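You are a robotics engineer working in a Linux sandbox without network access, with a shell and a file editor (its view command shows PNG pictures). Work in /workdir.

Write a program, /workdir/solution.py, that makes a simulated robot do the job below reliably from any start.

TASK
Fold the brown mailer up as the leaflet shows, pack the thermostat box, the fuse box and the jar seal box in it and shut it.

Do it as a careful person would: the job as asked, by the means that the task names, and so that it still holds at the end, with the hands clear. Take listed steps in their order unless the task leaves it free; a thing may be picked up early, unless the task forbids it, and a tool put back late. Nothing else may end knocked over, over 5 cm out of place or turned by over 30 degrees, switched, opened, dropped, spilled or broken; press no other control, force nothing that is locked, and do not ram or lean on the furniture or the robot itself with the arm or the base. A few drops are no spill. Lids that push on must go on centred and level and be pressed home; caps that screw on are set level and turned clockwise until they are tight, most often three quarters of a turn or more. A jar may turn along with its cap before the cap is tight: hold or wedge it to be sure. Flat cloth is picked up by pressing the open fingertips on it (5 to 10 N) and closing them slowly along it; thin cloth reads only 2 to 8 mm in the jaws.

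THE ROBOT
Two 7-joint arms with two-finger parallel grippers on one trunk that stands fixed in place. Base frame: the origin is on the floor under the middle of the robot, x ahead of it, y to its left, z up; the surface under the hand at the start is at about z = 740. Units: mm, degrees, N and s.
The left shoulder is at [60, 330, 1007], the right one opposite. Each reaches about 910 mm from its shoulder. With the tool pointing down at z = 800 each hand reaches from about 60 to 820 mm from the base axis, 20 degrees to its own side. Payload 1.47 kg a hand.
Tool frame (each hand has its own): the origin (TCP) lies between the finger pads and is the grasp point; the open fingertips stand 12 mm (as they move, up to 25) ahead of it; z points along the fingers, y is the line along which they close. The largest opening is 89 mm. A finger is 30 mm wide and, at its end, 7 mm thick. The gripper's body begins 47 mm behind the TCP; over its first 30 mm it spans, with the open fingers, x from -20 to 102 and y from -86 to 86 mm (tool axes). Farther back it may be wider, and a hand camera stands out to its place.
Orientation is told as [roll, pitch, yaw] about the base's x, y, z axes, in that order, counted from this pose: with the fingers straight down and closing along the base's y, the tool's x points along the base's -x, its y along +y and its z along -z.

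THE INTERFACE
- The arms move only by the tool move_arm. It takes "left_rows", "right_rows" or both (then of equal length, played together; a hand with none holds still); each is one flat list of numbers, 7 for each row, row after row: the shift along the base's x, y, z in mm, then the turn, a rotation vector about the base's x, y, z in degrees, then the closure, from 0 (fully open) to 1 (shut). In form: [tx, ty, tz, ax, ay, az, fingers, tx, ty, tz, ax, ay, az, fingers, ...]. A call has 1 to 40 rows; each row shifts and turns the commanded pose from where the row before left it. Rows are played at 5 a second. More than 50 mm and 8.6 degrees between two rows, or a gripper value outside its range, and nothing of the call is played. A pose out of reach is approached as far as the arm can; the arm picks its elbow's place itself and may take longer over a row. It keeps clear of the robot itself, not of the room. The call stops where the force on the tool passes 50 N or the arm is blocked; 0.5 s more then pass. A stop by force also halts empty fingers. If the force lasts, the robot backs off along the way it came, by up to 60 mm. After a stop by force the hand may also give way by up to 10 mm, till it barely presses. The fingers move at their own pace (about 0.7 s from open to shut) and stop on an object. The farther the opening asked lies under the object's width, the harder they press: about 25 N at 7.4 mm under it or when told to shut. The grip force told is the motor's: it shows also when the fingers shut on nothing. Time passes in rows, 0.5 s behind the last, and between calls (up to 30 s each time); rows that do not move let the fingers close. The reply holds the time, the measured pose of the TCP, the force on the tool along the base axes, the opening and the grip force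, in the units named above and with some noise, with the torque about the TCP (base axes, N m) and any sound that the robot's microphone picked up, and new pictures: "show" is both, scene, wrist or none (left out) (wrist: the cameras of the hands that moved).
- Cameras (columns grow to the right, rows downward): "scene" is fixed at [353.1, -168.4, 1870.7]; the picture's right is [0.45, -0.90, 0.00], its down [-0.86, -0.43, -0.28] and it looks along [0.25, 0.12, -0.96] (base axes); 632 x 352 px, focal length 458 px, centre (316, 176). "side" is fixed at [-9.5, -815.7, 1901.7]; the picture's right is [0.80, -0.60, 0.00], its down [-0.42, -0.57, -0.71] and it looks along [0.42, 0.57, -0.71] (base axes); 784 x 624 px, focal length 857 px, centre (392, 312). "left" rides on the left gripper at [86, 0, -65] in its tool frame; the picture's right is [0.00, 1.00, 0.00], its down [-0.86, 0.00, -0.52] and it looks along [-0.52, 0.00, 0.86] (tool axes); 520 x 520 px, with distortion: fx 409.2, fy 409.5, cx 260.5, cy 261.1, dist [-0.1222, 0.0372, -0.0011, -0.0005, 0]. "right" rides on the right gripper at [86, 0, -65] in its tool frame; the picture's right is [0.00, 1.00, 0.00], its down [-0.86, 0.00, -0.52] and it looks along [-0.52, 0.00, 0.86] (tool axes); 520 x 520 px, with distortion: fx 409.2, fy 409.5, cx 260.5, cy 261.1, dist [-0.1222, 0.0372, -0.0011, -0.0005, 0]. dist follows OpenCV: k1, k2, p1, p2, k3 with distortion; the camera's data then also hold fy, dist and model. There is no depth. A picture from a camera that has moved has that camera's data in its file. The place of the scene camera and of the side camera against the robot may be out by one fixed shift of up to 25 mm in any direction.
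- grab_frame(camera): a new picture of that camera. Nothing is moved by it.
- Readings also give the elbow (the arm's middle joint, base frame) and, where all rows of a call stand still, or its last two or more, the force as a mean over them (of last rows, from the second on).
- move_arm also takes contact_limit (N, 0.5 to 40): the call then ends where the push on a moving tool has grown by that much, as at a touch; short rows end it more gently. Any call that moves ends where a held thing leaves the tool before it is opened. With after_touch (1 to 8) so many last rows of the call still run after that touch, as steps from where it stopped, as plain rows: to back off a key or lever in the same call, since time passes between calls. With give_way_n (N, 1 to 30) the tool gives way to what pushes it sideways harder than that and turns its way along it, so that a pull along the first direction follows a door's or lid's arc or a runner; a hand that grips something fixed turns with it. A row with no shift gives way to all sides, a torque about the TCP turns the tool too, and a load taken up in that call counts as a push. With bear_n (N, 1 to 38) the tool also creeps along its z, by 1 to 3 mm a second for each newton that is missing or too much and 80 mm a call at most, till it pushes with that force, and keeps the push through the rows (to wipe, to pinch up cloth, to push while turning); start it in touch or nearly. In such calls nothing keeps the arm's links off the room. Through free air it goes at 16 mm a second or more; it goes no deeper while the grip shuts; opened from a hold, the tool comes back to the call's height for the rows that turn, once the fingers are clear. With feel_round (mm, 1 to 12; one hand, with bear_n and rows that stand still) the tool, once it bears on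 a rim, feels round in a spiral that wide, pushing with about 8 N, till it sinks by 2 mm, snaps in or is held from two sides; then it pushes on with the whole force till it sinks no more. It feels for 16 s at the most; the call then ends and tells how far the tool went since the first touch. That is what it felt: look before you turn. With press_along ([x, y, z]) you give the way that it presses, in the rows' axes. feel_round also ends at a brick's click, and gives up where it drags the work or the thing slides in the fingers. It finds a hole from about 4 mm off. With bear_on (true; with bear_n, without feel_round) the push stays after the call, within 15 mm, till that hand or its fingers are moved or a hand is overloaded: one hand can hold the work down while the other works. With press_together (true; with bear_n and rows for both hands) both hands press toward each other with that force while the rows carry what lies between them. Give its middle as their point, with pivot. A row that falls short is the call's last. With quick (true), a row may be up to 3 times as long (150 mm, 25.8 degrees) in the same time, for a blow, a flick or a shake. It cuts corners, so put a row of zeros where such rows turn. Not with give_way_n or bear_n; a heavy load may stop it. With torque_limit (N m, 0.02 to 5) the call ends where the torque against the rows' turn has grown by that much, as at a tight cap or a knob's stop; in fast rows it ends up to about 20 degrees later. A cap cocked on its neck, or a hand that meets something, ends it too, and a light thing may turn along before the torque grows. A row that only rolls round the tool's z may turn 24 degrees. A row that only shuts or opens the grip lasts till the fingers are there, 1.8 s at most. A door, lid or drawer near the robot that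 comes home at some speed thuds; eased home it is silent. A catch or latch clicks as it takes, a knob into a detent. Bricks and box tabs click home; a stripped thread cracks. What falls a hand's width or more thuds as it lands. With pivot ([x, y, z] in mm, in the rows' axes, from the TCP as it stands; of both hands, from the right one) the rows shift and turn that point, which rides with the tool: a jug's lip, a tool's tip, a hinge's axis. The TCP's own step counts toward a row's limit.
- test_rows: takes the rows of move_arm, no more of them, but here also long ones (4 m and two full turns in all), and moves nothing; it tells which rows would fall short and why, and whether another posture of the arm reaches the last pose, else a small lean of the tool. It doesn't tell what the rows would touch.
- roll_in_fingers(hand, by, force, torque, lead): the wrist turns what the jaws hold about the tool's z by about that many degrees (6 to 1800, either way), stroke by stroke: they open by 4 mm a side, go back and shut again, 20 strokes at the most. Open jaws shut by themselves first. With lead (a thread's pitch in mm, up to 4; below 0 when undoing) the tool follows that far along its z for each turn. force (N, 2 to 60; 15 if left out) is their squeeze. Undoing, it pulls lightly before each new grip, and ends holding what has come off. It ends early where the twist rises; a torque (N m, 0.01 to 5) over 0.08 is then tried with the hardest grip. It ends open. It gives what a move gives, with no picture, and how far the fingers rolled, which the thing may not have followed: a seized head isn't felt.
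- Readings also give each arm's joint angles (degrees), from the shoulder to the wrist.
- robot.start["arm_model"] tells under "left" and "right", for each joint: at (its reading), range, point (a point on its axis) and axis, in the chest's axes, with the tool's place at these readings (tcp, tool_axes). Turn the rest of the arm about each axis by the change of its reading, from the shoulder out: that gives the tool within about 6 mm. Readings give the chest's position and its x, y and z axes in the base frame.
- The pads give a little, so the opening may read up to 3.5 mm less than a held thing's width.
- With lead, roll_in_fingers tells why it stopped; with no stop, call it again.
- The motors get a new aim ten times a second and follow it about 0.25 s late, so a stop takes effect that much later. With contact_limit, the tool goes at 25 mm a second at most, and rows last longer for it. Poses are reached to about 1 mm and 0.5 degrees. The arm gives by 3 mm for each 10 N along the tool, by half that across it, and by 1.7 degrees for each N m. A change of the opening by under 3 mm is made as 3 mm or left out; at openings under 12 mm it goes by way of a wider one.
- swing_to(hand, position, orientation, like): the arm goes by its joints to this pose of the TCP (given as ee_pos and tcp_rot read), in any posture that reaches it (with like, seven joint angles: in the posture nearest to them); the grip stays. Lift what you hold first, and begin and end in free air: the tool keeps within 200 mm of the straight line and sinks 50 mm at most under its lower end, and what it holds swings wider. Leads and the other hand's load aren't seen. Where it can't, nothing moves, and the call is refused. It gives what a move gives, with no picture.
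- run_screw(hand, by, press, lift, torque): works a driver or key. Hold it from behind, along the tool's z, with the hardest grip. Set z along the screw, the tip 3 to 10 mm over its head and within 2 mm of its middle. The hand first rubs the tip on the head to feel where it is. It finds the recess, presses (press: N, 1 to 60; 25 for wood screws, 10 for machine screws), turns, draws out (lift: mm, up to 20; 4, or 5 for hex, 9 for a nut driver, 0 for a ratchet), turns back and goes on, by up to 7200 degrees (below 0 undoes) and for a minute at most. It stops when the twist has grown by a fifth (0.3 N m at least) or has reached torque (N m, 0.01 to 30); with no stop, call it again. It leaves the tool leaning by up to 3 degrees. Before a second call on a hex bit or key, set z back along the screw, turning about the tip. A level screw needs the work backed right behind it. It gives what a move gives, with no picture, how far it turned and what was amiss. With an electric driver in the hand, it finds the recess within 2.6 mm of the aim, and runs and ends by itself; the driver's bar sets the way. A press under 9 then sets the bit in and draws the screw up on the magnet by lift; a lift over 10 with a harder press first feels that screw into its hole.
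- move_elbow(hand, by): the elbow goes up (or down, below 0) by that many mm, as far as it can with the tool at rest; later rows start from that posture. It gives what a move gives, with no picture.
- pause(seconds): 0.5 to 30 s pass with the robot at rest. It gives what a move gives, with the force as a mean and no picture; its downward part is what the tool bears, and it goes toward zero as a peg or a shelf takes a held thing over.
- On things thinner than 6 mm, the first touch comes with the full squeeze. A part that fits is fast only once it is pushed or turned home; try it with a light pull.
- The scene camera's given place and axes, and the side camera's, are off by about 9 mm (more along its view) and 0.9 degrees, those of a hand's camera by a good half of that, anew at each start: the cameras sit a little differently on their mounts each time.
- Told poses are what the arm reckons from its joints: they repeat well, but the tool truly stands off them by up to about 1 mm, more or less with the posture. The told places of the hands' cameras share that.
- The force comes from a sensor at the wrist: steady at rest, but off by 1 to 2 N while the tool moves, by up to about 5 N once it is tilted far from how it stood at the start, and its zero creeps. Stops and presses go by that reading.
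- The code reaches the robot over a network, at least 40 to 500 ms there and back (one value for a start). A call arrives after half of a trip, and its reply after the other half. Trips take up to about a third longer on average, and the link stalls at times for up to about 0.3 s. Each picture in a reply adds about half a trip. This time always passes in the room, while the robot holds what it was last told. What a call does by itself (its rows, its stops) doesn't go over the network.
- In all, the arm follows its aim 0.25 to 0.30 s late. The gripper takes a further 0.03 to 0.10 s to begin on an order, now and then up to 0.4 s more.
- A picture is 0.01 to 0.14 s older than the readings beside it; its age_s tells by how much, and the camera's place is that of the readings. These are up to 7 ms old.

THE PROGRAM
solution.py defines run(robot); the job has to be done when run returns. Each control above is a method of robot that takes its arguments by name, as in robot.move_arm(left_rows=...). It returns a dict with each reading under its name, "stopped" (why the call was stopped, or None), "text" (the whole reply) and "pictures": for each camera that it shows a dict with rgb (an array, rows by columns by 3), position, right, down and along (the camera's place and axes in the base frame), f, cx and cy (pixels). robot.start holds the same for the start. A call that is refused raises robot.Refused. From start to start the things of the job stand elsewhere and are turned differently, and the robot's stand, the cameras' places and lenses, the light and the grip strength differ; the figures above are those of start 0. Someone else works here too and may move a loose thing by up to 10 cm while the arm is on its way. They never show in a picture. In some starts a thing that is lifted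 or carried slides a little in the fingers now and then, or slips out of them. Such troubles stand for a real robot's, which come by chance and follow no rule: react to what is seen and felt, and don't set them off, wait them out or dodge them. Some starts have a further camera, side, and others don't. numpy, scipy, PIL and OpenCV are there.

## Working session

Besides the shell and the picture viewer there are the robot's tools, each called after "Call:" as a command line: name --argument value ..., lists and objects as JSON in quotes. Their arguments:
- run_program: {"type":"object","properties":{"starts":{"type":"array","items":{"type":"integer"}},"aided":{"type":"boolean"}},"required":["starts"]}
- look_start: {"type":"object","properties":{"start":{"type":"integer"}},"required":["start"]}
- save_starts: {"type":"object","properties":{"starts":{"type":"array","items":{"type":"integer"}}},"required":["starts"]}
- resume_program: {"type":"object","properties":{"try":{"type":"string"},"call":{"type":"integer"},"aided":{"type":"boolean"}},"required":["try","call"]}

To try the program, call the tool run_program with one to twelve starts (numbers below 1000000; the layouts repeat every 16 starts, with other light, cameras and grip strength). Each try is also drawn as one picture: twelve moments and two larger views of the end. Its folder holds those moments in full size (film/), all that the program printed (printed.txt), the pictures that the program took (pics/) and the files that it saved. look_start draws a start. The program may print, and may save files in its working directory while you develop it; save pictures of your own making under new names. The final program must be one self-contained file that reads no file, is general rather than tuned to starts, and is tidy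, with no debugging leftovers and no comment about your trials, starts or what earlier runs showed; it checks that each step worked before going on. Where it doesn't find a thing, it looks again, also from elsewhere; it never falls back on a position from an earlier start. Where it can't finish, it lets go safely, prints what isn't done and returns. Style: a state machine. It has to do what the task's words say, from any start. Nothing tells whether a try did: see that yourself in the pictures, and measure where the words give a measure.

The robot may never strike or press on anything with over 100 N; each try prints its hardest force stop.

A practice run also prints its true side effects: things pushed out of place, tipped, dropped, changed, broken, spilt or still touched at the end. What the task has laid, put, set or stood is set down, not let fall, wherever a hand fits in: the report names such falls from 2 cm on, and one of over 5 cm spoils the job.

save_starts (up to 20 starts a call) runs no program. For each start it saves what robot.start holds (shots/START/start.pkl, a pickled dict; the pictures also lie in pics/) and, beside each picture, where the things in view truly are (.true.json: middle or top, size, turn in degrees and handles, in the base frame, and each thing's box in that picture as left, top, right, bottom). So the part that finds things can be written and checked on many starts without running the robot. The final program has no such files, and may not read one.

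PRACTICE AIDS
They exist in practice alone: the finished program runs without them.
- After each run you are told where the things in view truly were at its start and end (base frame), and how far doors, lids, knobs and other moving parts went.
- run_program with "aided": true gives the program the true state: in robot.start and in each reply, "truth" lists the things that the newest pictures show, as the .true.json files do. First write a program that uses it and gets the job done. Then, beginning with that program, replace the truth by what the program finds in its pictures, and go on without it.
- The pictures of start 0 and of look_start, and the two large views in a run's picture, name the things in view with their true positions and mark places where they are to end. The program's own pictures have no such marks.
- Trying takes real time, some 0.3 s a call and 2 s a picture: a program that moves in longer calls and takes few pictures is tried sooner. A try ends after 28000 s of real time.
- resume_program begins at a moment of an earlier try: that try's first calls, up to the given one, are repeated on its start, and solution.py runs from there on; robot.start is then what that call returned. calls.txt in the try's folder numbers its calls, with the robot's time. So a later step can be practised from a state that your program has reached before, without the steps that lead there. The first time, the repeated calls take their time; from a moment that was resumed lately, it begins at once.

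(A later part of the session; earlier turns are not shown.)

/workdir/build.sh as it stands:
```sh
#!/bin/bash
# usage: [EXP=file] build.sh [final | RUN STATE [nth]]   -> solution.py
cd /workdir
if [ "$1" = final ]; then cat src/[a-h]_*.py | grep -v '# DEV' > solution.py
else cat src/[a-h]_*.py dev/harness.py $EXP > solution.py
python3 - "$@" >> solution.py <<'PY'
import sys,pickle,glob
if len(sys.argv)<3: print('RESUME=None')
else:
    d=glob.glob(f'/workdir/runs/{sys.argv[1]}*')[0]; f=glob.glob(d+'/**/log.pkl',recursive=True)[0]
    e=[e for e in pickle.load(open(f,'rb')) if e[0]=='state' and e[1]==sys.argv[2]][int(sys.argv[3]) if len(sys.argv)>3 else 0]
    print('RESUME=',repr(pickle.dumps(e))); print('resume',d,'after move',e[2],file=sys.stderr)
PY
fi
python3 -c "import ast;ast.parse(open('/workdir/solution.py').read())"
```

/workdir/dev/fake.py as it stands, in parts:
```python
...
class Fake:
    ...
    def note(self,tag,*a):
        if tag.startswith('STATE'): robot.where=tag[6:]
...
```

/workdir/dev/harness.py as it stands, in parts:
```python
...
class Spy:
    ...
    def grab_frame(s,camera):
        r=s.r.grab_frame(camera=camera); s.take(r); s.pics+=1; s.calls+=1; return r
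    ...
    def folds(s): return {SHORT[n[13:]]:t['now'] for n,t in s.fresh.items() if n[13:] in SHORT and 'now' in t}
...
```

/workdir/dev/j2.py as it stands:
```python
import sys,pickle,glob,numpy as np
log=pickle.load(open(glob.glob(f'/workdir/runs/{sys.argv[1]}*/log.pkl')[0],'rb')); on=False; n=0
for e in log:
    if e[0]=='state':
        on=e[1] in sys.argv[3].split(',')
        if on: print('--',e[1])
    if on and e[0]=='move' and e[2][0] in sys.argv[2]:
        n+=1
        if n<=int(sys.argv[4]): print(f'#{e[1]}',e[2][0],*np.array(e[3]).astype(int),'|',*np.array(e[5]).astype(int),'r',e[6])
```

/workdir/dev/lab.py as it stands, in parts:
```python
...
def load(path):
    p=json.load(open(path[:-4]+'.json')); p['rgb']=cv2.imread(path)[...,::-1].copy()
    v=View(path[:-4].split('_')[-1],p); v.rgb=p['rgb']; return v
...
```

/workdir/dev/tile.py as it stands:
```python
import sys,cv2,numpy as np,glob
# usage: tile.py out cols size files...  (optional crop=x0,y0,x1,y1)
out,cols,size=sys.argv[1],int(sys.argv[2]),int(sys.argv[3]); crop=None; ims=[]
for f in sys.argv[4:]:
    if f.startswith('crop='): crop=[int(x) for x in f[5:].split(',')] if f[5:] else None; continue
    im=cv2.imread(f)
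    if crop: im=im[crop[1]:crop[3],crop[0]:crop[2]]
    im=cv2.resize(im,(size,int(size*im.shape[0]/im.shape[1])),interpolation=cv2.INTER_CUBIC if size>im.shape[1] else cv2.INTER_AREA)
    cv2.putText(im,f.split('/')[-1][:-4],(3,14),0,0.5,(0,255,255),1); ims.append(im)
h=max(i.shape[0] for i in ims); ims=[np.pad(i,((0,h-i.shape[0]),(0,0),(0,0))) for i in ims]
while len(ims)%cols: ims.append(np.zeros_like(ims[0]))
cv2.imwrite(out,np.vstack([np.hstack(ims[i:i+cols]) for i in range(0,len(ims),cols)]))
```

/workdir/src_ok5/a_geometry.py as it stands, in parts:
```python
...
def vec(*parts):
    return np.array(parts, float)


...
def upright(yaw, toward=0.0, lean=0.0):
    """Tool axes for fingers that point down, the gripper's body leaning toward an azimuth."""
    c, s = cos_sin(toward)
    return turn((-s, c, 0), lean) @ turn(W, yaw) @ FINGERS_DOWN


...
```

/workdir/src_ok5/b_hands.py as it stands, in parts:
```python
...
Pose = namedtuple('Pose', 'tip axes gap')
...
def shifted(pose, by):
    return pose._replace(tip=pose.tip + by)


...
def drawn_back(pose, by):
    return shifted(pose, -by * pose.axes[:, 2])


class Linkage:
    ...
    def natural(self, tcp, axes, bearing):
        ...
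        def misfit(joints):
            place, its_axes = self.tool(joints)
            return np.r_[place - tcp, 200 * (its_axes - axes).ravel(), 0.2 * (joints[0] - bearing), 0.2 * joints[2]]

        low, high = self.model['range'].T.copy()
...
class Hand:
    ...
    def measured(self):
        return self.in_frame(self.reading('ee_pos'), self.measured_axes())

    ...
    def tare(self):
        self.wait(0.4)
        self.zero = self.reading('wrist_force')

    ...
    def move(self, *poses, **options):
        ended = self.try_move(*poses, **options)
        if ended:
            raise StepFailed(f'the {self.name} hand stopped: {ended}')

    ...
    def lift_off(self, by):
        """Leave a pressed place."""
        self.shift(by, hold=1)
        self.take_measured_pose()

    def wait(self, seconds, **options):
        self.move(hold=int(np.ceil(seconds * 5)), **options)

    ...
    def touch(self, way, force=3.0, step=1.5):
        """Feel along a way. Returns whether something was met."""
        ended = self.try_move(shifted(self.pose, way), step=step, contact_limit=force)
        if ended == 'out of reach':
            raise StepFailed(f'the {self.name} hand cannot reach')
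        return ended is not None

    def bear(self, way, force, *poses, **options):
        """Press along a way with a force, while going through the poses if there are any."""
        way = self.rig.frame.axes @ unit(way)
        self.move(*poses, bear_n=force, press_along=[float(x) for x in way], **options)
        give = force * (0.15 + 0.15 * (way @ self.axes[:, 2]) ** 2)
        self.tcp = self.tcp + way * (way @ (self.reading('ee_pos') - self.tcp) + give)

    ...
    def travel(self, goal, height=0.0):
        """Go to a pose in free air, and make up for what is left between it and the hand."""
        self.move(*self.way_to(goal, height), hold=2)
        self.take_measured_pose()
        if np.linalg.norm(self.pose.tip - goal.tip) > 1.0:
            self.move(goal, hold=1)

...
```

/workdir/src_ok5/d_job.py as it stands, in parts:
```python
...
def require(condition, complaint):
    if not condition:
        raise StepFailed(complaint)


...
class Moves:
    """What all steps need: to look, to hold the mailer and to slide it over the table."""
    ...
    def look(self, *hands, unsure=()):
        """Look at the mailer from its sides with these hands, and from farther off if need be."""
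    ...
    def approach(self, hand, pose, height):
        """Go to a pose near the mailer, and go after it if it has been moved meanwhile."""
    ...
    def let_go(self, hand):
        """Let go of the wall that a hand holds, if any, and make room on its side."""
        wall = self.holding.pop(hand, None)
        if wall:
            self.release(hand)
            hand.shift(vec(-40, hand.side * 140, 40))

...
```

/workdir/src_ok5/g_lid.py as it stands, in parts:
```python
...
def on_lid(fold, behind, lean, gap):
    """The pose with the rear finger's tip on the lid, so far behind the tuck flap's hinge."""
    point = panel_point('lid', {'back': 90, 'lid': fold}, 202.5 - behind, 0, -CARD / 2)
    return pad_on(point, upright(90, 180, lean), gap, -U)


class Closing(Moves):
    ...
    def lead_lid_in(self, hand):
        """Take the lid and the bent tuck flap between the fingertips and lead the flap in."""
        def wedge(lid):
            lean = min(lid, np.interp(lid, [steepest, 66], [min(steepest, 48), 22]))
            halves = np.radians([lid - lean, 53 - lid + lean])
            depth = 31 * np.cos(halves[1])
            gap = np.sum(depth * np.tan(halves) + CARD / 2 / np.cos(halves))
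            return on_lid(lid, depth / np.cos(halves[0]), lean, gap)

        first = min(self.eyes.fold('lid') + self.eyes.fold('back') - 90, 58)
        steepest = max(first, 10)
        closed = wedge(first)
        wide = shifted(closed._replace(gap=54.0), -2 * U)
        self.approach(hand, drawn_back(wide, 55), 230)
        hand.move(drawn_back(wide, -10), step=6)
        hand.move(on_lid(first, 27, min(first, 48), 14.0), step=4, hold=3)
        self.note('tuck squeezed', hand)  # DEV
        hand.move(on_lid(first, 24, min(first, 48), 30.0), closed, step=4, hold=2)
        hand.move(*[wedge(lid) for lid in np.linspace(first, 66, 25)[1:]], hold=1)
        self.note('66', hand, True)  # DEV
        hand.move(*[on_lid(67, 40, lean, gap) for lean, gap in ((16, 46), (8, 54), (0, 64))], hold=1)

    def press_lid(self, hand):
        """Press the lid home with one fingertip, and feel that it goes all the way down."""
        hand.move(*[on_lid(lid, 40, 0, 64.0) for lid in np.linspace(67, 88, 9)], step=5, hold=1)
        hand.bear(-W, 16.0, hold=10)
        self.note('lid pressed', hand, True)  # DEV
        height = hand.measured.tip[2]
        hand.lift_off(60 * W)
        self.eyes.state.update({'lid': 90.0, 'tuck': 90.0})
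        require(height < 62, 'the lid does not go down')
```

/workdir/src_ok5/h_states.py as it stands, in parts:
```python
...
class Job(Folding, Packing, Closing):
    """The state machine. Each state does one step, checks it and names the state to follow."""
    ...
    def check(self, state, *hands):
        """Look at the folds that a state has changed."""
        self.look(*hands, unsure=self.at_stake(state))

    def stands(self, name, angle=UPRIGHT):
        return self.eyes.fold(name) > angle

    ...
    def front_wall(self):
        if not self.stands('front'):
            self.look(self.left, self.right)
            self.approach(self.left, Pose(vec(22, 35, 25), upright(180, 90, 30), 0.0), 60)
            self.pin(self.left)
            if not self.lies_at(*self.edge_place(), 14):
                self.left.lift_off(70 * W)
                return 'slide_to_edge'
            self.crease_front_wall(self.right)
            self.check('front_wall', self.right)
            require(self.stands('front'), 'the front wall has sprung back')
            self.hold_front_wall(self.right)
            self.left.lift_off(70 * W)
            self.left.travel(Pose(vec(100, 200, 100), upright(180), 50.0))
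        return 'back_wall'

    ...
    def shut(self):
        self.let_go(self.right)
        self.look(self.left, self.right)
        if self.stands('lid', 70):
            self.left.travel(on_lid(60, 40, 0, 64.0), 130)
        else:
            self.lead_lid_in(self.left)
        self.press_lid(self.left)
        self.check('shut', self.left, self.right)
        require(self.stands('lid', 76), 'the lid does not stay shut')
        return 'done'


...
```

Call:
resume_program --try "086_start11" --call 413 --aided true

```text
start 11: the program ran to its end; ended at 891 s after 76 calls; force stops 0; side effects: none; picture: runs/087_start11/film.png
truly, at the start (base frame, mm): brown mailer middle [570.0, 276.0, 741.0], turned -52.0 degrees; thermostat box middle [720.0, -125.0, 758.0], turned -104.0 degrees; brown mailer inside top [573.0, 279.0, 743.0], turned -52.0 degrees; fuse box middle [643.0, -105.0, 758.0], turned -104.0 degrees; jar seal box middle [565.0, -86.0, 758.0], turned -104.0 degrees; brown mailer left front ear middle [441.0, 316.0, 741.0], turned to -0.0 degrees (shut 90.0, open 0.0); brown mailer front wall middle [509.0, 228.0, 741.0], turned to 0.0 degrees (shut 90.0, open 0.0); brown mailer left outer wall middle [494.0, 372.0, 741.0], turned to -0.0 degrees (shut 90.0, open 0.0); brown mailer left wall top middle [474.0, 397.0, 741.0], turned to -0.0 degrees (shut 90.0, open 0.0); brown mailer right front ear middle [580.0, 142.0, 741.0], turned to -0.0 degrees (shut 90.0, open 0.0); brown mailer left inner wall middle [454.0, 422.0, 741.0], turned to -0.0 degrees (shut 90.0, open 0.0); brown mailer left back ear middle [561.0, 411.0, 741.0], turned to 0.0 degrees (shut 90.0, open 0.0); brown mailer back wall middle [631.0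, 325.0, 741.0], turned to -0.0 degrees (shut 90.0, open 0.0); brown mailer right outer wall middle [646.0, 180.0, 741.0], turned to -0.0 degrees (shut 90.0, open 0.0); brown mailer right wall top middle [667.0, 155.0, 741.0], turned to -0.0 degrees (shut 90.0, open 0.0); brown mailer right back ear middle [699.0, 237.0, 741.0], turned to 0.0 degrees (shut 90.0, open 0.0)
truly, at the end (base frame, mm): brown mailer middle [596.0, 117.0, 741.0], turned -89.0 degrees; thermostat box middle [597.0, 120.0, 751.0], turned -179.0 degrees; brown mailer inside top [600.0, 117.0, 743.0], turned -89.0 degrees; fuse box middle [594.0, 163.0, 751.0], turned -180.0 degrees; jar seal box middle [596.0, 72.0, 751.0], turned 179.0 degrees; brown mailer tuck flap middle [619.0, 117.0, 900.0], turned to 76.2 degrees (shut 90.0, open 0.0); brown mailer lid middle [644.0, 118.0, 847.0], turned to 0.3 degrees (shut 90.0, open 0.0); brown mailer right lid wing middle [625.0, 34.0, 847.0], turned to 86.5 degrees (shut 90.0, open 0.0); brown mailer left lid wing middle [621.0, 200.0, 847.0], turned to 87.1 degrees (shut 90.0, open 0.0); brown mailer right wall top middle [598.0, 26.0, 799.0], turned to 93.0 degrees (shut 90.0, open 0.0); brown mailer left wall top middle [594.0, 207.0, 799.0], turned to 93.1 degrees (shut 90.0, open 0.0); brown mailer back wall middle [645.0, 118.0, 771.0], turned to 90.1 degrees (shut 90.0, open 0.0); brown mailer front wall middle [546.0, 115.0, 770.0], turned to 89.5 degrees (shut 90.0, open 0.0); brown mailer right inner wall middle [598.0, 30.0, 771.0], turned to 86.3 degrees (shut 90.0, open 0.0); brown mailer left inner wall middle [594.0, 203.0, 771.0], turned to 86.2 degrees (shut 90.0, open 0.0); brown mailer right back ear middle [625.0, 27.0, 769.0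], turned to 89.4 degrees (shut 90.0, open 0.0)
truly, parts that move: brown mailer left front ear turns from 90 (shut) to 0 (open) degrees: -0 at the start, -27.5 to 156.4 on the way, 89.4 at the end; brown mailer front wall turns from 90 (shut) to 0 (open) degrees: 0 at the start, 0 to 146.6 on the way, 89.5 at the end; brown mailer left outer wall turns from 90 (shut) to 0 (open) degrees: -0 at the start, -0 to 90.4 on the way, 89.5 at the end; brown mailer left wall top turns from 90 (shut) to 0 (open) degrees: -0 at the start, -0.1 to 98.9 on the way, 93.1 at the end; brown mailer right front ear turns from 90 (shut) to 0 (open) degrees: -0 at the start, -27.5 to 153.9 on the way, 89.4 at the end; brown mailer left inner wall turns from 90 (shut) to 0 (open) degrees: -0 at the start, -0 to 104.6 on the way, 86.2 at the end; brown mailer left back ear turns from 90 (shut) to 0 (open) degrees: 0 at the start, -76.9 to 153.2 on the way, 89.4 at the end; brown mailer back wall turns from 90 (shut) to 0 (open) degrees: -0 at the start, -0 to 94.8 on the way, 90.1 at the end
STATE shut t=821 #413 
    SWING right t=832 [ 15.  -37.5  -2.1 155.3 -21.8  24.2  28.3] -> [ 14.3 -37.5  -1.4 155.5 -21.2  24.1  28.1] [-0.2 -0.2 -0.3] None
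    SWING right t=841 [ -14.   -12.5    1.5  139.4   74.4   68.9 -122.1] -> [ -12.6  -12.4    0.1  139.2   74.    68.6 -122. ] [ 0.2 -0.1 -0.3] None
    see p1 slr [571.2 116.2   0.3] err [-2.8 -0.8 -0.7] 0.88 
    see p4 sl [570.4 114.3  -0. ] err [-3.6 -2.7 -1. ] 0.96 
43 5 F [ 0.1  0.2 -0.1] gap 54.0 [574.0, 117.0] {'B': 89, 'LID': -1, 'TK': 63}
43 18 F [0. 0. 0.] gap 54.0 [574.0, 117.0] {'B': 89, 'LID': -1, 'TK': 63}
43 30 F [ 0.  -0.1 -0.1] gap 54.0 [574.0, 117.0] {'B': 89, 'LID': -1, 'TK': 63}
43 42 F [-0.1 -0.   0. ] gap 54.0 [574.0, 117.0] {'B': 89, 'LID': -1, 'TK': 63}
38 5 F [-0.4  0.1  1.9] gap 54.0 [574.0, 117.0] {'B': 89, 'LID': 1, 'TK': 96}
38 18 F [-0.7  0.4  2.1] gap 54.3 [574.0, 117.0] {'B': 89, 'LID': 3, 'TK': 112}
38 30 F [-0.7  0.1  3.6] gap 54.3 [574.0, 117.0] {'B': 90, 'LID': 6, 'TK': 126}
38 42 F [-0.8  0.4  2.9] gap 54.3 [574.0, 117.0] {'B': 90, 'LID': 6, 'TK': 137}
33 5 F [-0.1  0.2  1.2] gap 54.0 [585.0, 117.0] {'B': 90, 'LID': 1, 'TK': 96}
33 18 F [-0.3  0.5  1.3] gap 54.0 [585.0, 117.0] {'B': 90, 'LID': 3, 'TK': 110}
33 30 F [-0.3  0.3  2.4] gap 54.3 [585.0, 117.0] {'B': 90, 'LID': 6, 'TK': 122}
33 42 F [-0.2  0.1  2.4] gap 54.3 [585.0, 117.0] {'B': 90, 'LID': 7, 'TK': 133}
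28 5 F [-0.4 -0.   1.2] gap 54.0 [587.0, 117.0] {'B': 90, 'LID': 0, 'TK': 96}
28 18 F [-0.3 -0.1  1.4] gap 54.0 [587.0, 117.0] {'B': 90, 'LID': 2, 'TK': 111}
28 30 F [-0.1  0.1  2.7] gap 54.0 [587.0, 117.0] {'B': 90, 'LID': 5, 'TK': 123}
28 42 F [-0.3 -0.3  2.7] gap 54.3 [587.0, 117.0] {'B': 90, 'LID': 6, 'TK': 134}
The mailer is folded, packed and shut.
```

```bash
cd /workdir; python3 - <<'E'
p='src/g_lid.py'; s=open(p).read()
old=s[s.index("        closed = wedge(first)"):s.index("        hand.move(on_lid(first, 24")]
new='''        squeezed = on_lid(first, 27, min(first, 48), 14.0)
        wide = shifted(drawn_back(squeezed, -5), -squeezed.axes[:, 1] * np.sign(squeezed.axes[0, 1]) * -1)._replace(gap=54.0)
        self.approach(hand, drawn_back(wide, 68), 230)
        hand.tare()
        hand.move(wide, step=6, hold=2)
        self.note('tuck entered', hand)  # DEV
        require(np.linalg.norm(hand.force) > 0.8, 'the tuck flap was not felt')
        hand.move(squeezed, step=4, hold=3)
        self.note('tuck squeezed', hand)  # DEV
        require(hand.opening < 22, 'the tuck flap does not fold')
'''
new=new.replace("shifted(drawn_back(squeezed, -5), -squeezed.axes[:, 1] * np.sign(squeezed.axes[0, 1]) * -1)._replace(gap=54.0)","drawn_back(squeezed._replace(gap=54.0), -5)")
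s=s.replace(old,new).replace("min(first, 48), 30.0), closed, step=4","min(first, 48), 30.0), wedge(first), step=4")
open(p,'w').write(s)
E
for d in runs/086_start{7,9,10,14,15}; do echo $d; sed -n '/tuck squeezed/,$p' $d/full.txt | grep -v SWING | sed -E 's/ (B|F|LI|LT|RI|RO|RT|LO|e..|w.)=[0-9\/]+//g; s/ t=[0-9]+ #[0-9]+//; s/, 741.0//; s/\.0\b//g; s/  +/ /g' | tail -n +2 | tr '\n' '|' | cut -c1-620; echo; done
```

```text
runs/086_start7
66 l [-16.7 -1.3 77.7] F [-1.8 -0.8 3.9] gap 37.1 | true ([573, 114], 2) LID=63 TK=119|lid pressed l [-38. -1.2 40.7] F [-1.1 -0.1 5.6] gap 66.4 | true ([554, 112], 1) LID=92 TK=90| see p112 slr [552. 113.8 1. ] err [-2. 1.8 0. ] 0.96 TK=99 LID=69|shut: the lid does not stay shut|STATE shut | see p115 slr [551.7 113.7 1.1] err [-2.3 1.7 0.1] 0.94 TK=99 LID=70| see p118 slr [551.6 113.7 1. ] err [-2.4 1.7 0. ] 0.95|lid pressed l [-37.2 0.1 40.5] F [ 0.1 -0.2 4.4] gap 66.4 | true ([536, 111], 1) LID=92 TK=89| see p122 slr [533.4 113. 0.9] err [-2.6 2. -0.1] 0.94 TK=89 LID=85|The mailer is folded, packed and shut.|

runs/086_start9
66 l [-15.9 -1. 78.5] F [-1.4 0.8 5.1] gap 37.1 | true ([556, 109], -6) LID=61 TK=123|lid pressed l [-37.5 -0.7 45.5] F [1.6 0.3 4.4] gap 66.7 | true ([540, 110], -6) LID=92 TK=88| see p121 slr [540.6 109.9 -5.6] err [ 1.6 -1.1 0.4] 0.99 TK=93 LID=83|The mailer is folded, packed and shut.|

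runs/086_start10
66 l [-15.1 -1.4 77.1] F [-0.2 0.2 3. ] gap 38.1 | true ([575, 124], 4) LID=63 TK=117|lid pressed l [-36.6 -1. 40.4] F [-0.5 -0.4 5.2] gap 66.5 | true ([555, 122], 4) LID=92 TK=88| see p114 slr [553.6 121.4 3.9] err [-1.4 -0.6 -0.1] 0.94 TK=100 LID=83|The mailer is folded, packed and shut.|

runs/086_start14
66 l [-15.4 -0.7 77.1] F [ 1. -0.5 3. ] gap 38.9 | true ([570, 131], 1) LID=62 TK=120|lid pressed l [-36.6 -0.3 42.8] F [1. 0.3 5.9] gap 67.9 | true ([552, 131], 1) LID=92 TK=88| see p107 slr [551.2 132.9 0.2] err [-0.8 1.9 -0.8] 0.96 TK=90 LID=84|The mailer is folded, packed and shut.|

runs/086_start15
66 l [-16.7 -1. 77.4] F [-0.5 -1.3 3.5] gap 38.4 | true ([576, 118], 2) LID=64 TK=109|lid pressed l [-38. -0.4 43.3] F [ 0.6 -2.5 3.8] gap 65.5 | true ([553, 117], 2) LID=92 TK=88| see p104 slr [551.1 117.5 1.3] err [-1.9 0.5 -0.7] 0.99 TK=95 LID=84|The mailer is folded, packed and shut.|
```

```bash
cd /workdir && python3 - <<'E'
import pickle,glob
for d in sorted(glob.glob('runs/086_*')+glob.glob('runs/085_start[81]*')+glob.glob('runs/082_start[136]')):
    log=pickle.load(open(d+'/log.pkl','rb')); f=[e for e in log if e[0]=='follow'][-3:]
    print(d,[{k[13:]:round(t['now']) for k,t in e[4].items() if k[13:] in('lid','tuck flap','back wall')} for e in f])
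E
P=runs/086_start7/pics; L=$(ls $P/*.png | tail -9); echo $L | xargs -n1 basename | tr '\n' ' '; python3 dev/tile.py /tmp/a.png 3 480 crop=130,60,400,330 $(echo $L | tr ' ' '\n' | grep -v scene | tail -6)
```

```text
runs/082_start1 [{'tuck flap': 65}, {'tuck flap': 65, 'lid': -1, 'back wall': 89}, {}]
runs/082_start3 [{'tuck flap': 65}, {'tuck flap': 65, 'lid': -2, 'back wall': 89}, {}]
runs/082_start6 [{'tuck flap': 64}, {'tuck flap': 64, 'lid': -2, 'back wall': 89}, {}]
runs/085_start10 [{'tuck flap': -1}, {'tuck flap': -1}, {'tuck flap': -1}]
runs/085_start11 [{}, {}, {'back wall': 0, 'lid': 0}]
runs/085_start12 [{'tuck flap': 65}, {'tuck flap': 65, 'lid': -1, 'back wall': 89}, {}]
runs/085_start8 [{'tuck flap': 65}, {'tuck flap': 65, 'lid': 2, 'back wall': 89}, {}]
runs/086_start10 [{'tuck flap': 66}, {'tuck flap': 66, 'lid': -1, 'back wall': 89}, {}]
runs/086_start11 [{'tuck flap': 60, 'lid': 6, 'back wall': 91}, {}, {}]
runs/086_start14 [{'tuck flap': 64}, {'tuck flap': 64, 'lid': -2, 'back wall': 89}, {}]
runs/086_start15 [{'tuck flap': 64}, {'tuck flap': 64, 'lid': 1, 'back wall': 89}, {}]
runs/086_start7 [{}, {}, {}]
runs/086_start9 [{'tuck flap': 64}, {'tuck flap': 64, 'lid': 2, 'back wall': 89}, {}]
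529_left.png 530_right.png 531_scene.png 532_left.png 533_right.png 537_scene.png 541_scene.png 542_left.png 543_right.png 
```

View /tmp/a.png

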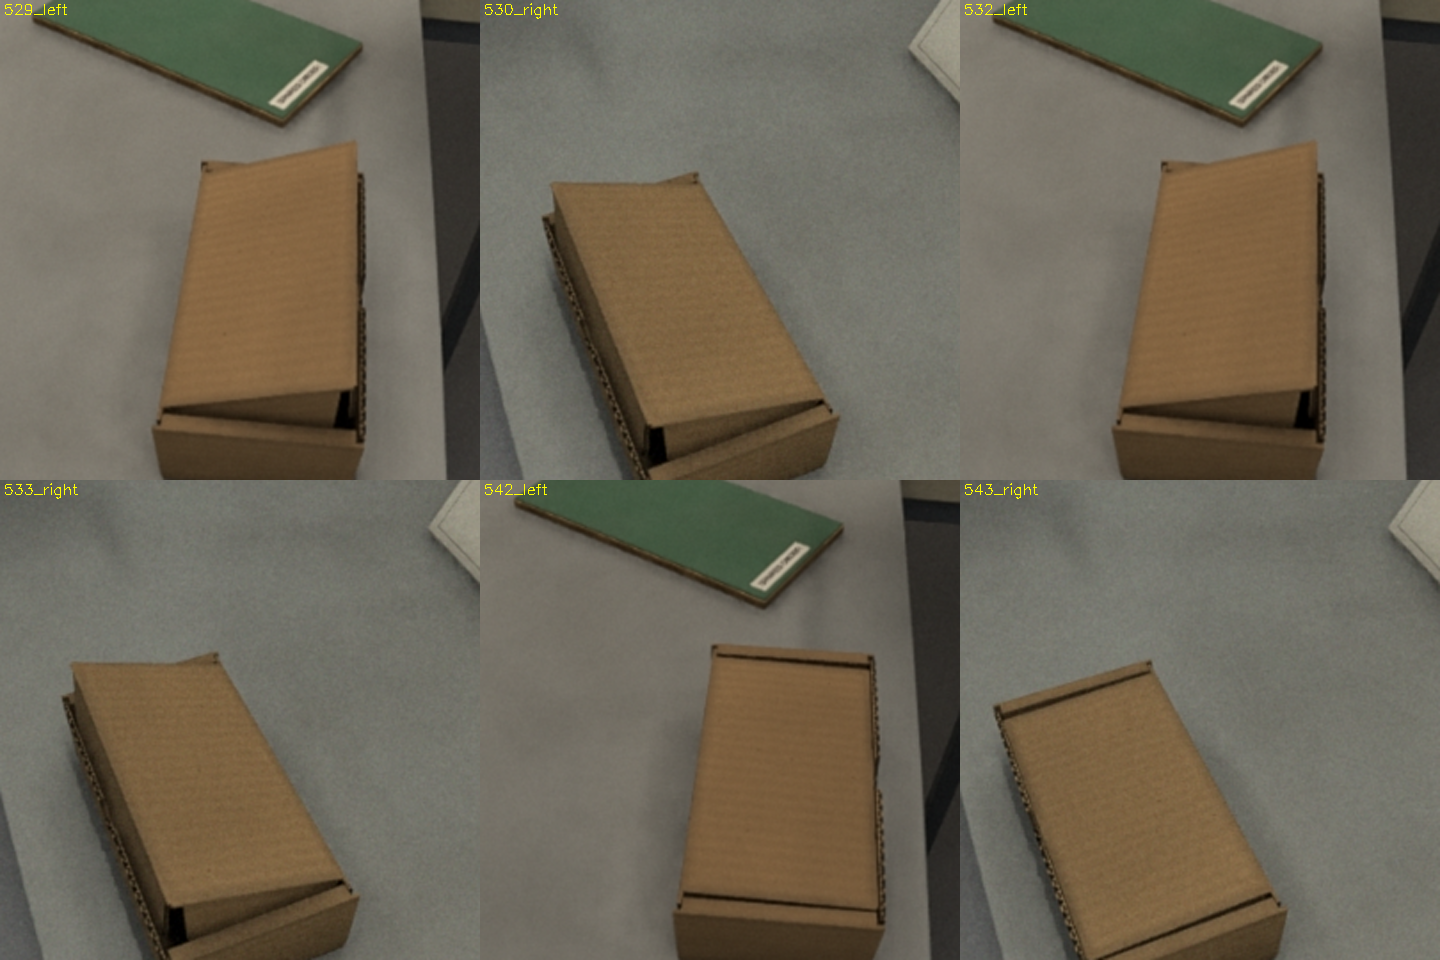

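```bash
cd /workdir; cat > dev/exp.py <<'E'
VERBOSE=True
def f(s):
    s.let_go(s.right); s.look(s.left,s.right); hand=s.left
    s.lead_lid_in(hand)
    for lid in (75,82,88,92):
        hand.move(on_lid(lid,40,0,64.),step=5,hold=1); s.note(f'lid {lid}',hand,True)
    hand.lift_off(50*W); s.note('lifted',hand,True)
    top=Pose(vec(-30,0,110),upright(90),0.)
    hand.move(top,hold=2); s.note('over',hand,True)
    for force in (6,14,25):
        hand.tare(); hand.touch(-60*W,3.,step=2.5); s.note('touch',hand,True)
        hand.bear(-W,force,hold=8); s.note(f'bear {force}',hand,True)
        hand.lift_off(15*W); hand.move(top,hold=2); s.note('up',hand,True)
    hand.wait(7.); hand.wait(7.); s.note('later',hand,True)
    s.check('shut',s.left,s.right)
    return 'done'
Job.shut=f
_n=Moves.note
def n(self,tag,hand=None,show=False):
    if not show: return _n(self,tag,hand)
    snd=self.rig.sounds[self.heard:]; self.heard=len(self.rig.sounds)
    spy=self.rig.robot; spy.fresh={}; [spy.grab_frame(c) for c in ('scene','left')]; m=spy.fresh.get('brown mailer'); t=spy.folds()
    print(tag,hand.measured.tip,'F',hand.force,'gap',hand.opening,m and m['centre'][:2],{k:round(t[k],1) for k in ('LID','TK') if k in t},snd or '')
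Moves.note=n
E
EXP=dev/exp.py ./build.sh 086_start7 shut
```

```text
resume /workdir/runs/086_start7 after move 454
```

Call:
resume_program --try "086_start7" --call 454 --aided true

```text
start 7: the program ran to its end; ended at 1007 s after 83 calls; force stops 1, the hardest at 50 N; side effects: none; picture: runs/088_start7/film.png
truly, at the start (base frame, mm): brown mailer middle [547.0, 150.0, 741.0], turned -108.0 degrees; thermostat box middle [725.0, -253.0, 758.0], turned -118.0 degrees; brown mailer inside top [551.0, 149.0, 743.0], turned -108.0 degrees; fuse box middle [654.0, -216.0, 758.0], turned -118.0 degrees; jar seal box middle [584.0, -178.0, 758.0], turned -118.0 degrees; brown mailer right front ear middle [440.0, 68.0, 741.0], turned to -0.0 degrees (shut 90.0, open 0.0); brown mailer front wall middle [473.0, 175.0, 741.0], turned to 0.0 degrees (shut 90.0, open 0.0); brown mailer right outer wall middle [509.0, 34.0, 741.0], turned to -0.0 degrees (shut 90.0, open 0.0); brown mailer right wall top middle [499.0, 3.0, 741.0], turned to -0.0 degrees (shut 90.0, open 0.0); brown mailer right inner wall middle [489.0, -27.0, 741.0], turned to -0.0 degrees (shut 90.0, open 0.0); brown mailer left front ear middle [509.0, 280.0, 741.0], turned to -0.0 degrees (shut 90.0, open 0.0); brown mailer right back ear middle [585.0, 21.0, 741.0], turned to 0.0 degrees (shut 90.0, open 0.0); brown mailer back wall middle [621.0, 126.0, 741.0], turned to -0.0 degrees (shut 90.0, open 0.0); brown mailer left outer wall middle [585.0, 267.0, 741.0], turned to -0.0 degrees (shut 90.0, open 0.0); brown mailer left wall top middle [595.0, 298.0, 741.0], turned to -0.0 degrees (shut 90.0, open 0.0); brown mailer left back ear middle [654.0, 232.0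, 741.0], turned to 0.0 degrees (shut 90.0, open 0.0)
truly, at the end (base frame, mm): brown mailer middle [576.0, 113.0, 741.0], turned -88.0 degrees; thermostat box middle [578.0, 120.0, 751.0], turned -178.0 degrees; brown mailer inside top [580.0, 113.0, 743.0], turned -88.0 degrees; fuse box middle [576.0, 161.0, 751.0], turned -179.0 degrees; jar seal box middle [579.0, 73.0, 751.0], turned -178.0 degrees; brown mailer right wall top middle [579.0, 23.0, 799.0], turned to 93.0 degrees (shut 90.0, open 0.0); brown mailer left wall top middle [573.0, 203.0, 799.0], turned to 91.6 degrees (shut 90.0, open 0.0); brown mailer right front ear middle [551.0, 22.0, 769.0], turned to 89.4 degrees (shut 90.0, open 0.0); brown mailer right outer wall middle [579.0, 20.0, 771.0], turned to 89.5 degrees (shut 90.0, open 0.0); brown mailer right lid wing middle [580.0, 31.0, 776.0], turned to 88.9 degrees (shut 90.0, open 0.0); brown mailer left outer wall middle [572.0, 207.0, 771.0], turned to 89.5 degrees (shut 90.0, open 0.0); brown mailer left lid wing middle [574.0, 195.0, 776.0], turned to 88.9 degrees (shut 90.0, open 0.0); brown mailer right inner wall middle [579.0, 27.0, 771.0], turned to 86.2 degrees (shut 90.0, open 0.0); brown mailer left inner wall middle [573.0, 199.0, 771.0], turned to 87.7 degrees (shut 90.0, open 0.0); brown mailer left front ear middle [544.0, 202.0, 769.0], turned to 89.4 degrees (shut 90.0, open 0.0); brown mailer left back ear middle [600.0, 204.0, 769.0], turned to 89.4 degrees (shut 90.0, open 0.0)
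truly, parts that move: brown mailer right front ear turns from 90 (shut) to 0 (open) degrees: -0 at the start, -40.5 to 157.5 on the way, 89.4 at the end; brown mailer front wall turns from 90 (shut) to 0 (open) degrees: 0 at the start, 0 to 150.4 on the way, 89.1 at the end; brown mailer right outer wall turns from 90 (shut) to 0 (open) degrees: -0 at the start, -1.4 to 90.4 on the way, 89.5 at the end; brown mailer right wall top turns from 90 (shut) to 0 (open) degrees: -0 at the start, -0.1 to 98.8 on the way, 93 at the end; brown mailer right inner wall turns from 90 (shut) to 0 (open) degrees: -0 at the start, -0 to 108.8 on the way, 86.2 at the end; brown mailer left front ear turns from 90 (shut) to 0 (open) degrees: -0 at the start, -40.5 to 154.6 on the way, 89.4 at the end; brown mailer right back ear turns from 90 (shut) to 0 (open) degrees: 0 at the start, -38.3 to 155.1 on the way, 89.4 at the end; brown mailer back wall turns from 90 (shut) to 0 (open) degrees: -0 at the start, -0 to 93.1 on the way, 91.3 at the end
STATE shut t=902 #454 
    SWING right t=912 [ 13.1 -35.9  -1.6 154.8 -17.1  22.4  22.5] -> [ 13.1 -35.9  -1.8 154.8 -16.4  22.4  21.8] [-0.2 -0.4 -0.3] None
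    SWING right t=921 [ -14.2   -9.4    1.3  136.3   73.3   70.2 -122.6] -> [ -13.1   -9.3    0.2  136.3   73.4   70.2 -123. ] [ 0.1  0.1 -0.6] None
    see p1 slr [567.4 116.2   1.9] err [-2.6  1.2 -0.1] 0.93 
    see p4 sl [567.2 115.7   1.9] err [-2.8  0.7 -0.1] 0.92 
tuck entered t=933 #472 l [ 38.9  -0.1 123. ] F [-1.2 -0.1  3.6] gap 54.8 
tuck squeezed t=935 #473 l [ 39.3  -0.  127.2] F [ 0.2 -0.  -0.6] gap 15.1 
66 [-16.8  -1.2  76.7] F [ 0.3 -0.   4.1] gap 36.8 [576.0, 115.0] {'LID': 65.9, 'TK': 108.6} 
lid 75 [-36.3  -0.7  76.4] F [0.2 0.7 3.2] gap 64.7 [571.0, 115.0] {'LID': 72.6, 'TK': 102.8} 
lid 82 [-37.4  -0.9  70.1] F [-0.1  0.5  3.2] gap 64.7 [571.0, 115.0] {'LID': 78.9, 'TK': 99.1} 
lid 88 [-37.8  -0.7  64.5] F [0.3 1.2 4.1] gap 65.2 [571.0, 115.0] {'LID': 84.6, 'TK': 94.7} 
lid 92 [-38.1  -0.7  61.4] F [0.1 0.1 4.2] gap 65.2 [571.0, 115.0] {'LID': 87.8, 'TK': 91.8} 
lifted [-38.4  -0.1 108.8] F [-0.1  0.  -0.4] gap 64.4 [571.0, 115.0] {'LID': 66.9, 'TK': 104.6} 
over [-29.9  -0.5 110.2] F [-0.1 -0.1  0. ] gap 0.0 [571.0, 115.0] {'LID': 66.9, 'TK': 104.6} 
touch [-30.1  -0.5  57. ] F [ 0.3 -0.4  1. ] gap 0.0 [572.0, 115.0] {'LID': 91.5, 'TK': 88.1} 
bear 6 [-29.6  -0.8  56.7] F [-2.   0.1  7.3] gap 0.0 [572.0, 115.0] {'LID': 91.5, 'TK': 88.1} 
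up [-29.2  -0.4 110.2] F [ 0.1 -0.   0.1] gap 0.0 [572.0, 115.0] {'LID': 91.4, 'TK': 88.2} 
touch [-28.9  -0.4  57.1] F [-0.2 -0.3  0.7] gap 0.0 [572.0, 115.0] {'LID': 91.5, 'TK': 88.1} 
bear 14 [-27.7  -1.1  56.4] F [-4.   2.5 15. ] gap 0.0 [573.0, 114.0] {'LID': 91.5, 'TK': 88.1} 
up [-29.8  -0.4 111. ] F [-0.1 -0.3 -0.2] gap 0.0 [573.0, 114.0] {'LID': 91.4, 'TK': 88.2} 
touch [-29.4  -0.8  56.8] F [-0.1  0.4  0.9] gap 0.0 [574.0, 114.0] {'LID': 91.4, 'TK': 88.1} 
bear 25 [-26.9  -1.9  56.3] F [-8.9  4.8 27.9] gap 0.0 [576.0, 113.0] {'LID': 91.5, 'TK': 88.1} 
up [-30.3   0.4 108.8] F [0.1 0.3 0.3] gap 0.0 [576.0, 113.0] {'LID': 91.5, 'TK': 88.1} 
later [-30.4   0.4 108.6] F [-0.1  0.3  0.4] gap 0.0 [576.0, 113.0] {'LID': 91.5, 'TK': 88.1} 
    see p40 slr [573.6 114.5   1.8] err [-2.4  1.5 -0.2] 0.96 TK=78 LID=98 eLF=85/89 eLB=86/89
The mailer is folded, packed and shut.
```

```bash
cd /workdir; python3 - <<'E'
p='src/g_lid.py'; s=open(p).read()
old=s[s.index("    def press_lid(self, hand):"):]
new='''    def press_lid(self, hand):
        """Press the lid home with the shut fingers, and feel that it goes all the way down."""
        self.approach(hand, Pose(vec(-28, 0, 112), upright(90), 0.0), 112)
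        hand.tare()
        require(hand.touch(-64 * W, 5.0, step=3.0), 'the lid is not under the fingers')
        hand.bear(-W, 12.0, hold=5)
        self.note('lid pressed', hand, True)  # DEV
        height = hand.measured.tip[2]
        hand.lift_off(60 * W)
        require(height < 61.5, 'the lid does not go down')
        self.eyes.state.update({'lid': 90.0, 'tuck': 90.0})
'''
s=s.replace(old,new)
s=s.replace('''((16, 46), (8, 54), (0, 64))], hold=1)
''','''((16, 46), (8, 54), (0, 64))], hold=1)
        hand.move(*[on_lid(lid, 40, 0, 64.0) for lid in np.linspace(67, 98, 11)], step=5, hold=2)
        self.note('led in', hand, True)  # DEV
        hand.lift_off(55 * W)
        self.eyes.state.update({'lid': 80.0, 'tuck': 95.0})
''')
open(p,'w').write(s)
p='src/h_states.py'; s=open(p).read()
s=s.replace('''        if self.stands('lid', 70):
            self.left.travel(on_lid(60, 40, 0, 64.0), 130)
        else:
            self.lead_lid_in(self.left)
''','''        if not self.stands('lid', 58):
            self.lead_lid_in(self.left)
''')
open(p,'w').write(s)
E
sed -n '/def locate/,/def spot/p' src/c_3eyes.py; sed -n '/STATE front_wall/,/STATE back_wall/p' runs/086_start7/full.txt | cut -c1-150 | head -24
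```

```text
    def locate(self, *hands, **options):
        return self.follow(self.sights([self.view(name) for name in ['scene'] + [h.name for h in hands]]),
                           **options)

    def follow(self, sights, unsure=()):
        """Bring the mailer's place and folds up to date. Returns whether it was recognised.

        unsure holds, for each part that may be far from where it was, the sets of folds to try.
        """
        frame = self.rig.frame
        guess = {**self.state, 'x': frame.origin[0], 'y': frame.origin[1], 'heading': frame.heading}
        state, share = settle(sights, guess, unsure)
        for _ in range(2):
            if share > 0.8:
                break
            guess = search(sights, guess, frame.heading + np.arange(-60, 61, 5.0))
            state, share = max((state, share), settle(sights, guess, unsure), key=lambda pair: pair[1])
        self.share = share  # DEV
        if share > 0.6:
            self.keep(state)
        return share > 0.6

    def fit_box(self, name, guess, view, spreads):
        """The best fit of a small box near a guess, and its agreement with the view."""
        return max((fit(BOXES[name], guess, spreads, self.sights([view], shade), (24, 16, 12, 8, 5, 4))
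                    for shade in ITEMS[name].shades), key=lambda pair: pair[1])

    def spot(self, name, view):
STATE front_wall t=94 #50 
    SWING left t=96 [  73.8 -116.   -56.6  105.3  -43.   102.6  -55.8] -> [ 61.  -87.6 -77.1 108.2 -19.7  87.3 -76.3] [-0.5  0.2  0. ] None
    see p17 slr [513.2 203.3  11.2] err [-1.8  1.3 -0.8] 0.85 
    see p20 sl [513.7 203.1  11.3] err [-1.3  1.1 -0.7] 0.95 
pin t=122 #68 l [22.5 36.2  3.6] F [-0.5  0.3 23.3] gap 0.0 
front wall: the right hand stopped: stopped in row 32 (left hand): the force on the tool passed its limit at 50 N (the readings are from after the sto
    SWING right t=153 [-30.3 -11.5  -0.  124.4  -0.4  67.   59.5] -> [-29.  -11.4  -1.3 124.4  -0.6  66.8  59.8] [ 0.4 -0.3 -0.2] None
STATE front_wall t=161 #79 
    SWING left t=171 [  76.  -116.   -55.1  103.   -43.6  104.5  -55.7] -> [ 63.2 -89.6 -76.  105.9 -21.6  89.4 -74.8] [ 0.1  0.1 -0.1] None
    see p22 slr [524.6 207.1  15.5] err [-1.4  1.1 -0.5] 0.88 F=69
    SWING left t=184 [  73.6 -116.   -56.3  105.2  -42.5  103.9  -55.7] -> [ 61.1 -89.4 -76.  108.1 -21.   89.1 -75. ] [0.1 0.  0. ] None
    see p25 slr [524.5 207.1  15.4] err [-1.5  1.1 -0.6] 0.83 
    see p28 sl [525.  207.2  15.4] err [-1.   1.2 -0.6] 0.95 
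pin t=204 #105 l [22.9 35.   3.6] F [-2.1  1.9 23.5] gap 0.0 
front 145 t=223 #109 r [-17.3 -24.2  26.3] F [-7.6 -2.5  9.5] gap 0.0 
front 150 t=224 #110 r [-15.7 -23.9  23.6] F [-8.3 -2.7 11.3] gap 0.0 
front 153 t=226 #111 r [-14.  -23.8  22.2] F [-9.4 -3.1 13.2] gap 0.0 
    see p30 sr [523.9 206.9  15.7] err [-3.1  0.9 -0.3] 0.94 F=85
    see p32 sr [526.2 206.6  15.5] err [-0.8  0.6 -0.5] 0.96 
pinch t=249 #122 r [-51.8 -30.1  30.9] F [ 0.2  0.7 -0.7] gap 3.2 
STATE back_wall t=254 #125 
```

```bash
cd /workdir && python3 - <<'E'
p='src/b_hands.py'; s=open(p).read()
s=s.replace('''            return np.r_[place - tcp, 200 * (its_axes - axes).ravel(), 0.2 * (joints[0] - bearing), 0.2 * joints[2]]
''','''            return np.r_[place - tcp, 200 * (its_axes - axes).ravel(), 0.2 * (joints[:3] - (bearing, 15, 0))]
''')
open(p,'w').write(s)
E
python3 dev/j2.py 086_start7 lr front_wall 24 | sed -n '3,20p'; ls runs/086_start7/film | tr '\n' ' '; for d in runs/086_start{9,10,11,14,15} runs/085_start{7,8}; do grep -E "^front 1" $d/full.txt | tail -1 | cut -c1-80; done
```

```text
#52 l 61 -87 -77 108 -19 87 -76 | 421 547 1020 r 0
#53 l 65 -87 -80 125 -22 67 -71 | 471 426 995 r 8
#54 r 15 -1 4 131 88 51 -123 | 496 -16 996 r 34
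#58 l 113 -41 -115 134 -15 24 15 | 525 253 786 r 20
#61 l 113 -40 -115 133 -15 25 15 | 525 253 786 r 1
#62 l 113 -40 -115 133 -15 25 15 | 525 253 786 r 2
#63 l 116 -42 -119 133 -16 22 15 | 526 254 766 r 12
#64 l 116 -43 -120 133 -16 22 14 | 526 254 764 r 4
#65 l 116 -43 -119 133 -16 22 14 | 526 254 764 r 4
#66 l 116 -43 -119 133 -17 21 14 | 526 255 764 r 4
#67 l 116 -43 -119 133 -16 22 14 | 526 255 764 r 1
#68 l 116 -43 -119 133 -16 22 14 | 526 255 764 r 4
#69 r 116 48 -54 124 2 4 155 | 378 150 781 r 35
#70 r 108 55 -47 119 9 1 151 | 403 155 731 r 11
#71 r 108 55 -47 119 9 1 151 | 403 155 731 r 2
#72 r 96 51 -46 108 8 6 141 | 486 173 793 r 33
#73 r 96 51 -46 108 8 6 141 | 485 173 790 r 2
#74 r 109 43 -55 117 7 11 142 | 440 162 841 r 5
00_0s.png 01_80s.png 02_204s.png 03_431s.png 04_518s.png 05_599s.png 06_697s.png 07_785s.png 08_846s.png 09_930s.png 10_994s.png 11_1011s.png front 153 t=102 #51 r [-12.4 -24.6  23.2] F [-10.7  -4.6  12.7] gap 0.0 
front 152 t=180 #74 r [-11.5 -24.5  24.1] F [-11.7  -5.1  12.3] gap 0.0 
front 153 t=147 #77 r [-10.1 -22.7  24.6] F [-6.4 -3.  11.9] gap 0.0 
front 153 t=150 #67 r [-12.  -23.4  23.5] F [-9.  -3.1 11.7] gap 0.0 
front 152 t=134 #65 r [-11.5 -24.   24.5] F [-11.2  -4.2  11.8] gap 0.0 
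front 152 t=131 #66 r [-12.3 -24.   23.7] F [-10.   -3.6  12.6] gap 0.0 
front 152 t=116 #51 r [-11.6 -24.2  24.2] F [-11.3  -3.2  11.3] gap 0.0 
```

```bash
cd /workdir && sed -i 's/Pose(vec(22, 35, 25), upright(180, 90, 30), 0.0)/Pose(vec(31, 35, 25), upright(180, 90, 30), 0.0)/' src/h_states.py && sed -n '/STATE right_ears/,/STATE left_ears/p' runs/086_start9/full.txt | grep -v SWING | cut -c1-140; grep -m1 "edge" runs/086_start9/full.txt; python3 dev/j2.py 086_start9 r right_ears 14
```

```text
STATE right_ears t=226 #111 
    see p28 sl [543.6 288.7  24.6] err [ 0.6 -2.3  0.6] 0.88 
pinch t=241 #117 l [-52.   29.5  30.5] F [ 0.   0.3 -0.3] gap 2.9 
    see p30 sr [556.2 206.3   3.5] err [ 1.2 -0.7  0.5] 0.92 eRB=-16
right ears: the right hand stopped: stopped in row 11 (right hand): the force on the tool passed its limit at 50 N (the readings are from af
STATE right_ears t=270 #130 
    see p32 slr [556.5 206.4   3.3] err [ 1.5 -0.6  0.3] 0.90 eRB=-16
    see p35 sl [555.7 205.6   3.4] err [ 0.7 -1.4  0.4] 0.93 
pinch t=299 #141 l [-53.   30.9  31.8] F [ 0.2  0.1 -0.4] gap 2.9 
    see p37 sr [557.4 205.9   3.8] err [ 2.4 -1.1  0.8] 0.92 eRB=-15
   ear back [ 5.3 -9.1  4.6]
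right ears: the right hand stopped: stopped in row 11 (right hand): the force on the tool passed its limit at 56 N (the readings are from af
STATE right_ears t=346 #162 
    see p39 slr [556.6 206.    3.2] err [ 1.6 -1.   0.2] 0.91 eRB=84/70
    see p42 sl [555.9 205.2   3.4] err [ 0.9 -1.8  0.4] 0.97 
pinch t=375 #173 l [-52.   31.   30.3] F [-0.8 -0.8  0. ] gap 3.2 
    see p44 sr [556.7 207.4   3.4] err [ 1.7 -1.6  0.4] 0.94 eRB=85/70
   ear front [-0.6 -1.2 -0.1]
    see p46 sr [557.1 207.5   3.7] err [ 2.1 -1.5  0.7] 0.93 eRB=85/70
STATE left_ears t=395 #186 
    edge 448.2 [716.6 -73.7 271.8 128.9  77.7]
-- right_ears
#120 r 15 -2 8 132 97 42 -123 | 505 -10 995 r 9
#123 r 17 47 7 91 93 36 -130 | 669 31 791 r 12
#124 r 17 48 7 90 93 36 -130 | 669 34 789 r 2
#125 r 12 37 6 102 91 40 -131 | 650 -21 825 r 5
#126 r -15 -12 -13 124 -3 67 62 | 418 -539 1000 r 36
-- right_ears
#132 r 38 -1 -13 132 96 41 -123 | 508 -10 995 r 34
#145 r 32 49 -13 89 104 47 -130 | 674 38 787 r 12
#146 r 32 49 -13 89 104 47 -130 | 674 38 787 r 2
#147 r 35 52 -14 87 104 44 -127 | 669 62 773 r 3
#148 r 38 45 -10 98 112 41 -135 | 609 83 773 r 16
#149 r 40 46 -11 96 112 38 -133 | 616 87 770 r 4
#150 r 40 46 -10 96 112 38 -133 | 611 91 773 r 5
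#151 r 40 47 -10 95 112 39 -132 | 608 101 768 r 3
#152 r 33 44 -12 101 107 47 -135 | 617 30 768 r 11
-- right_ears
```

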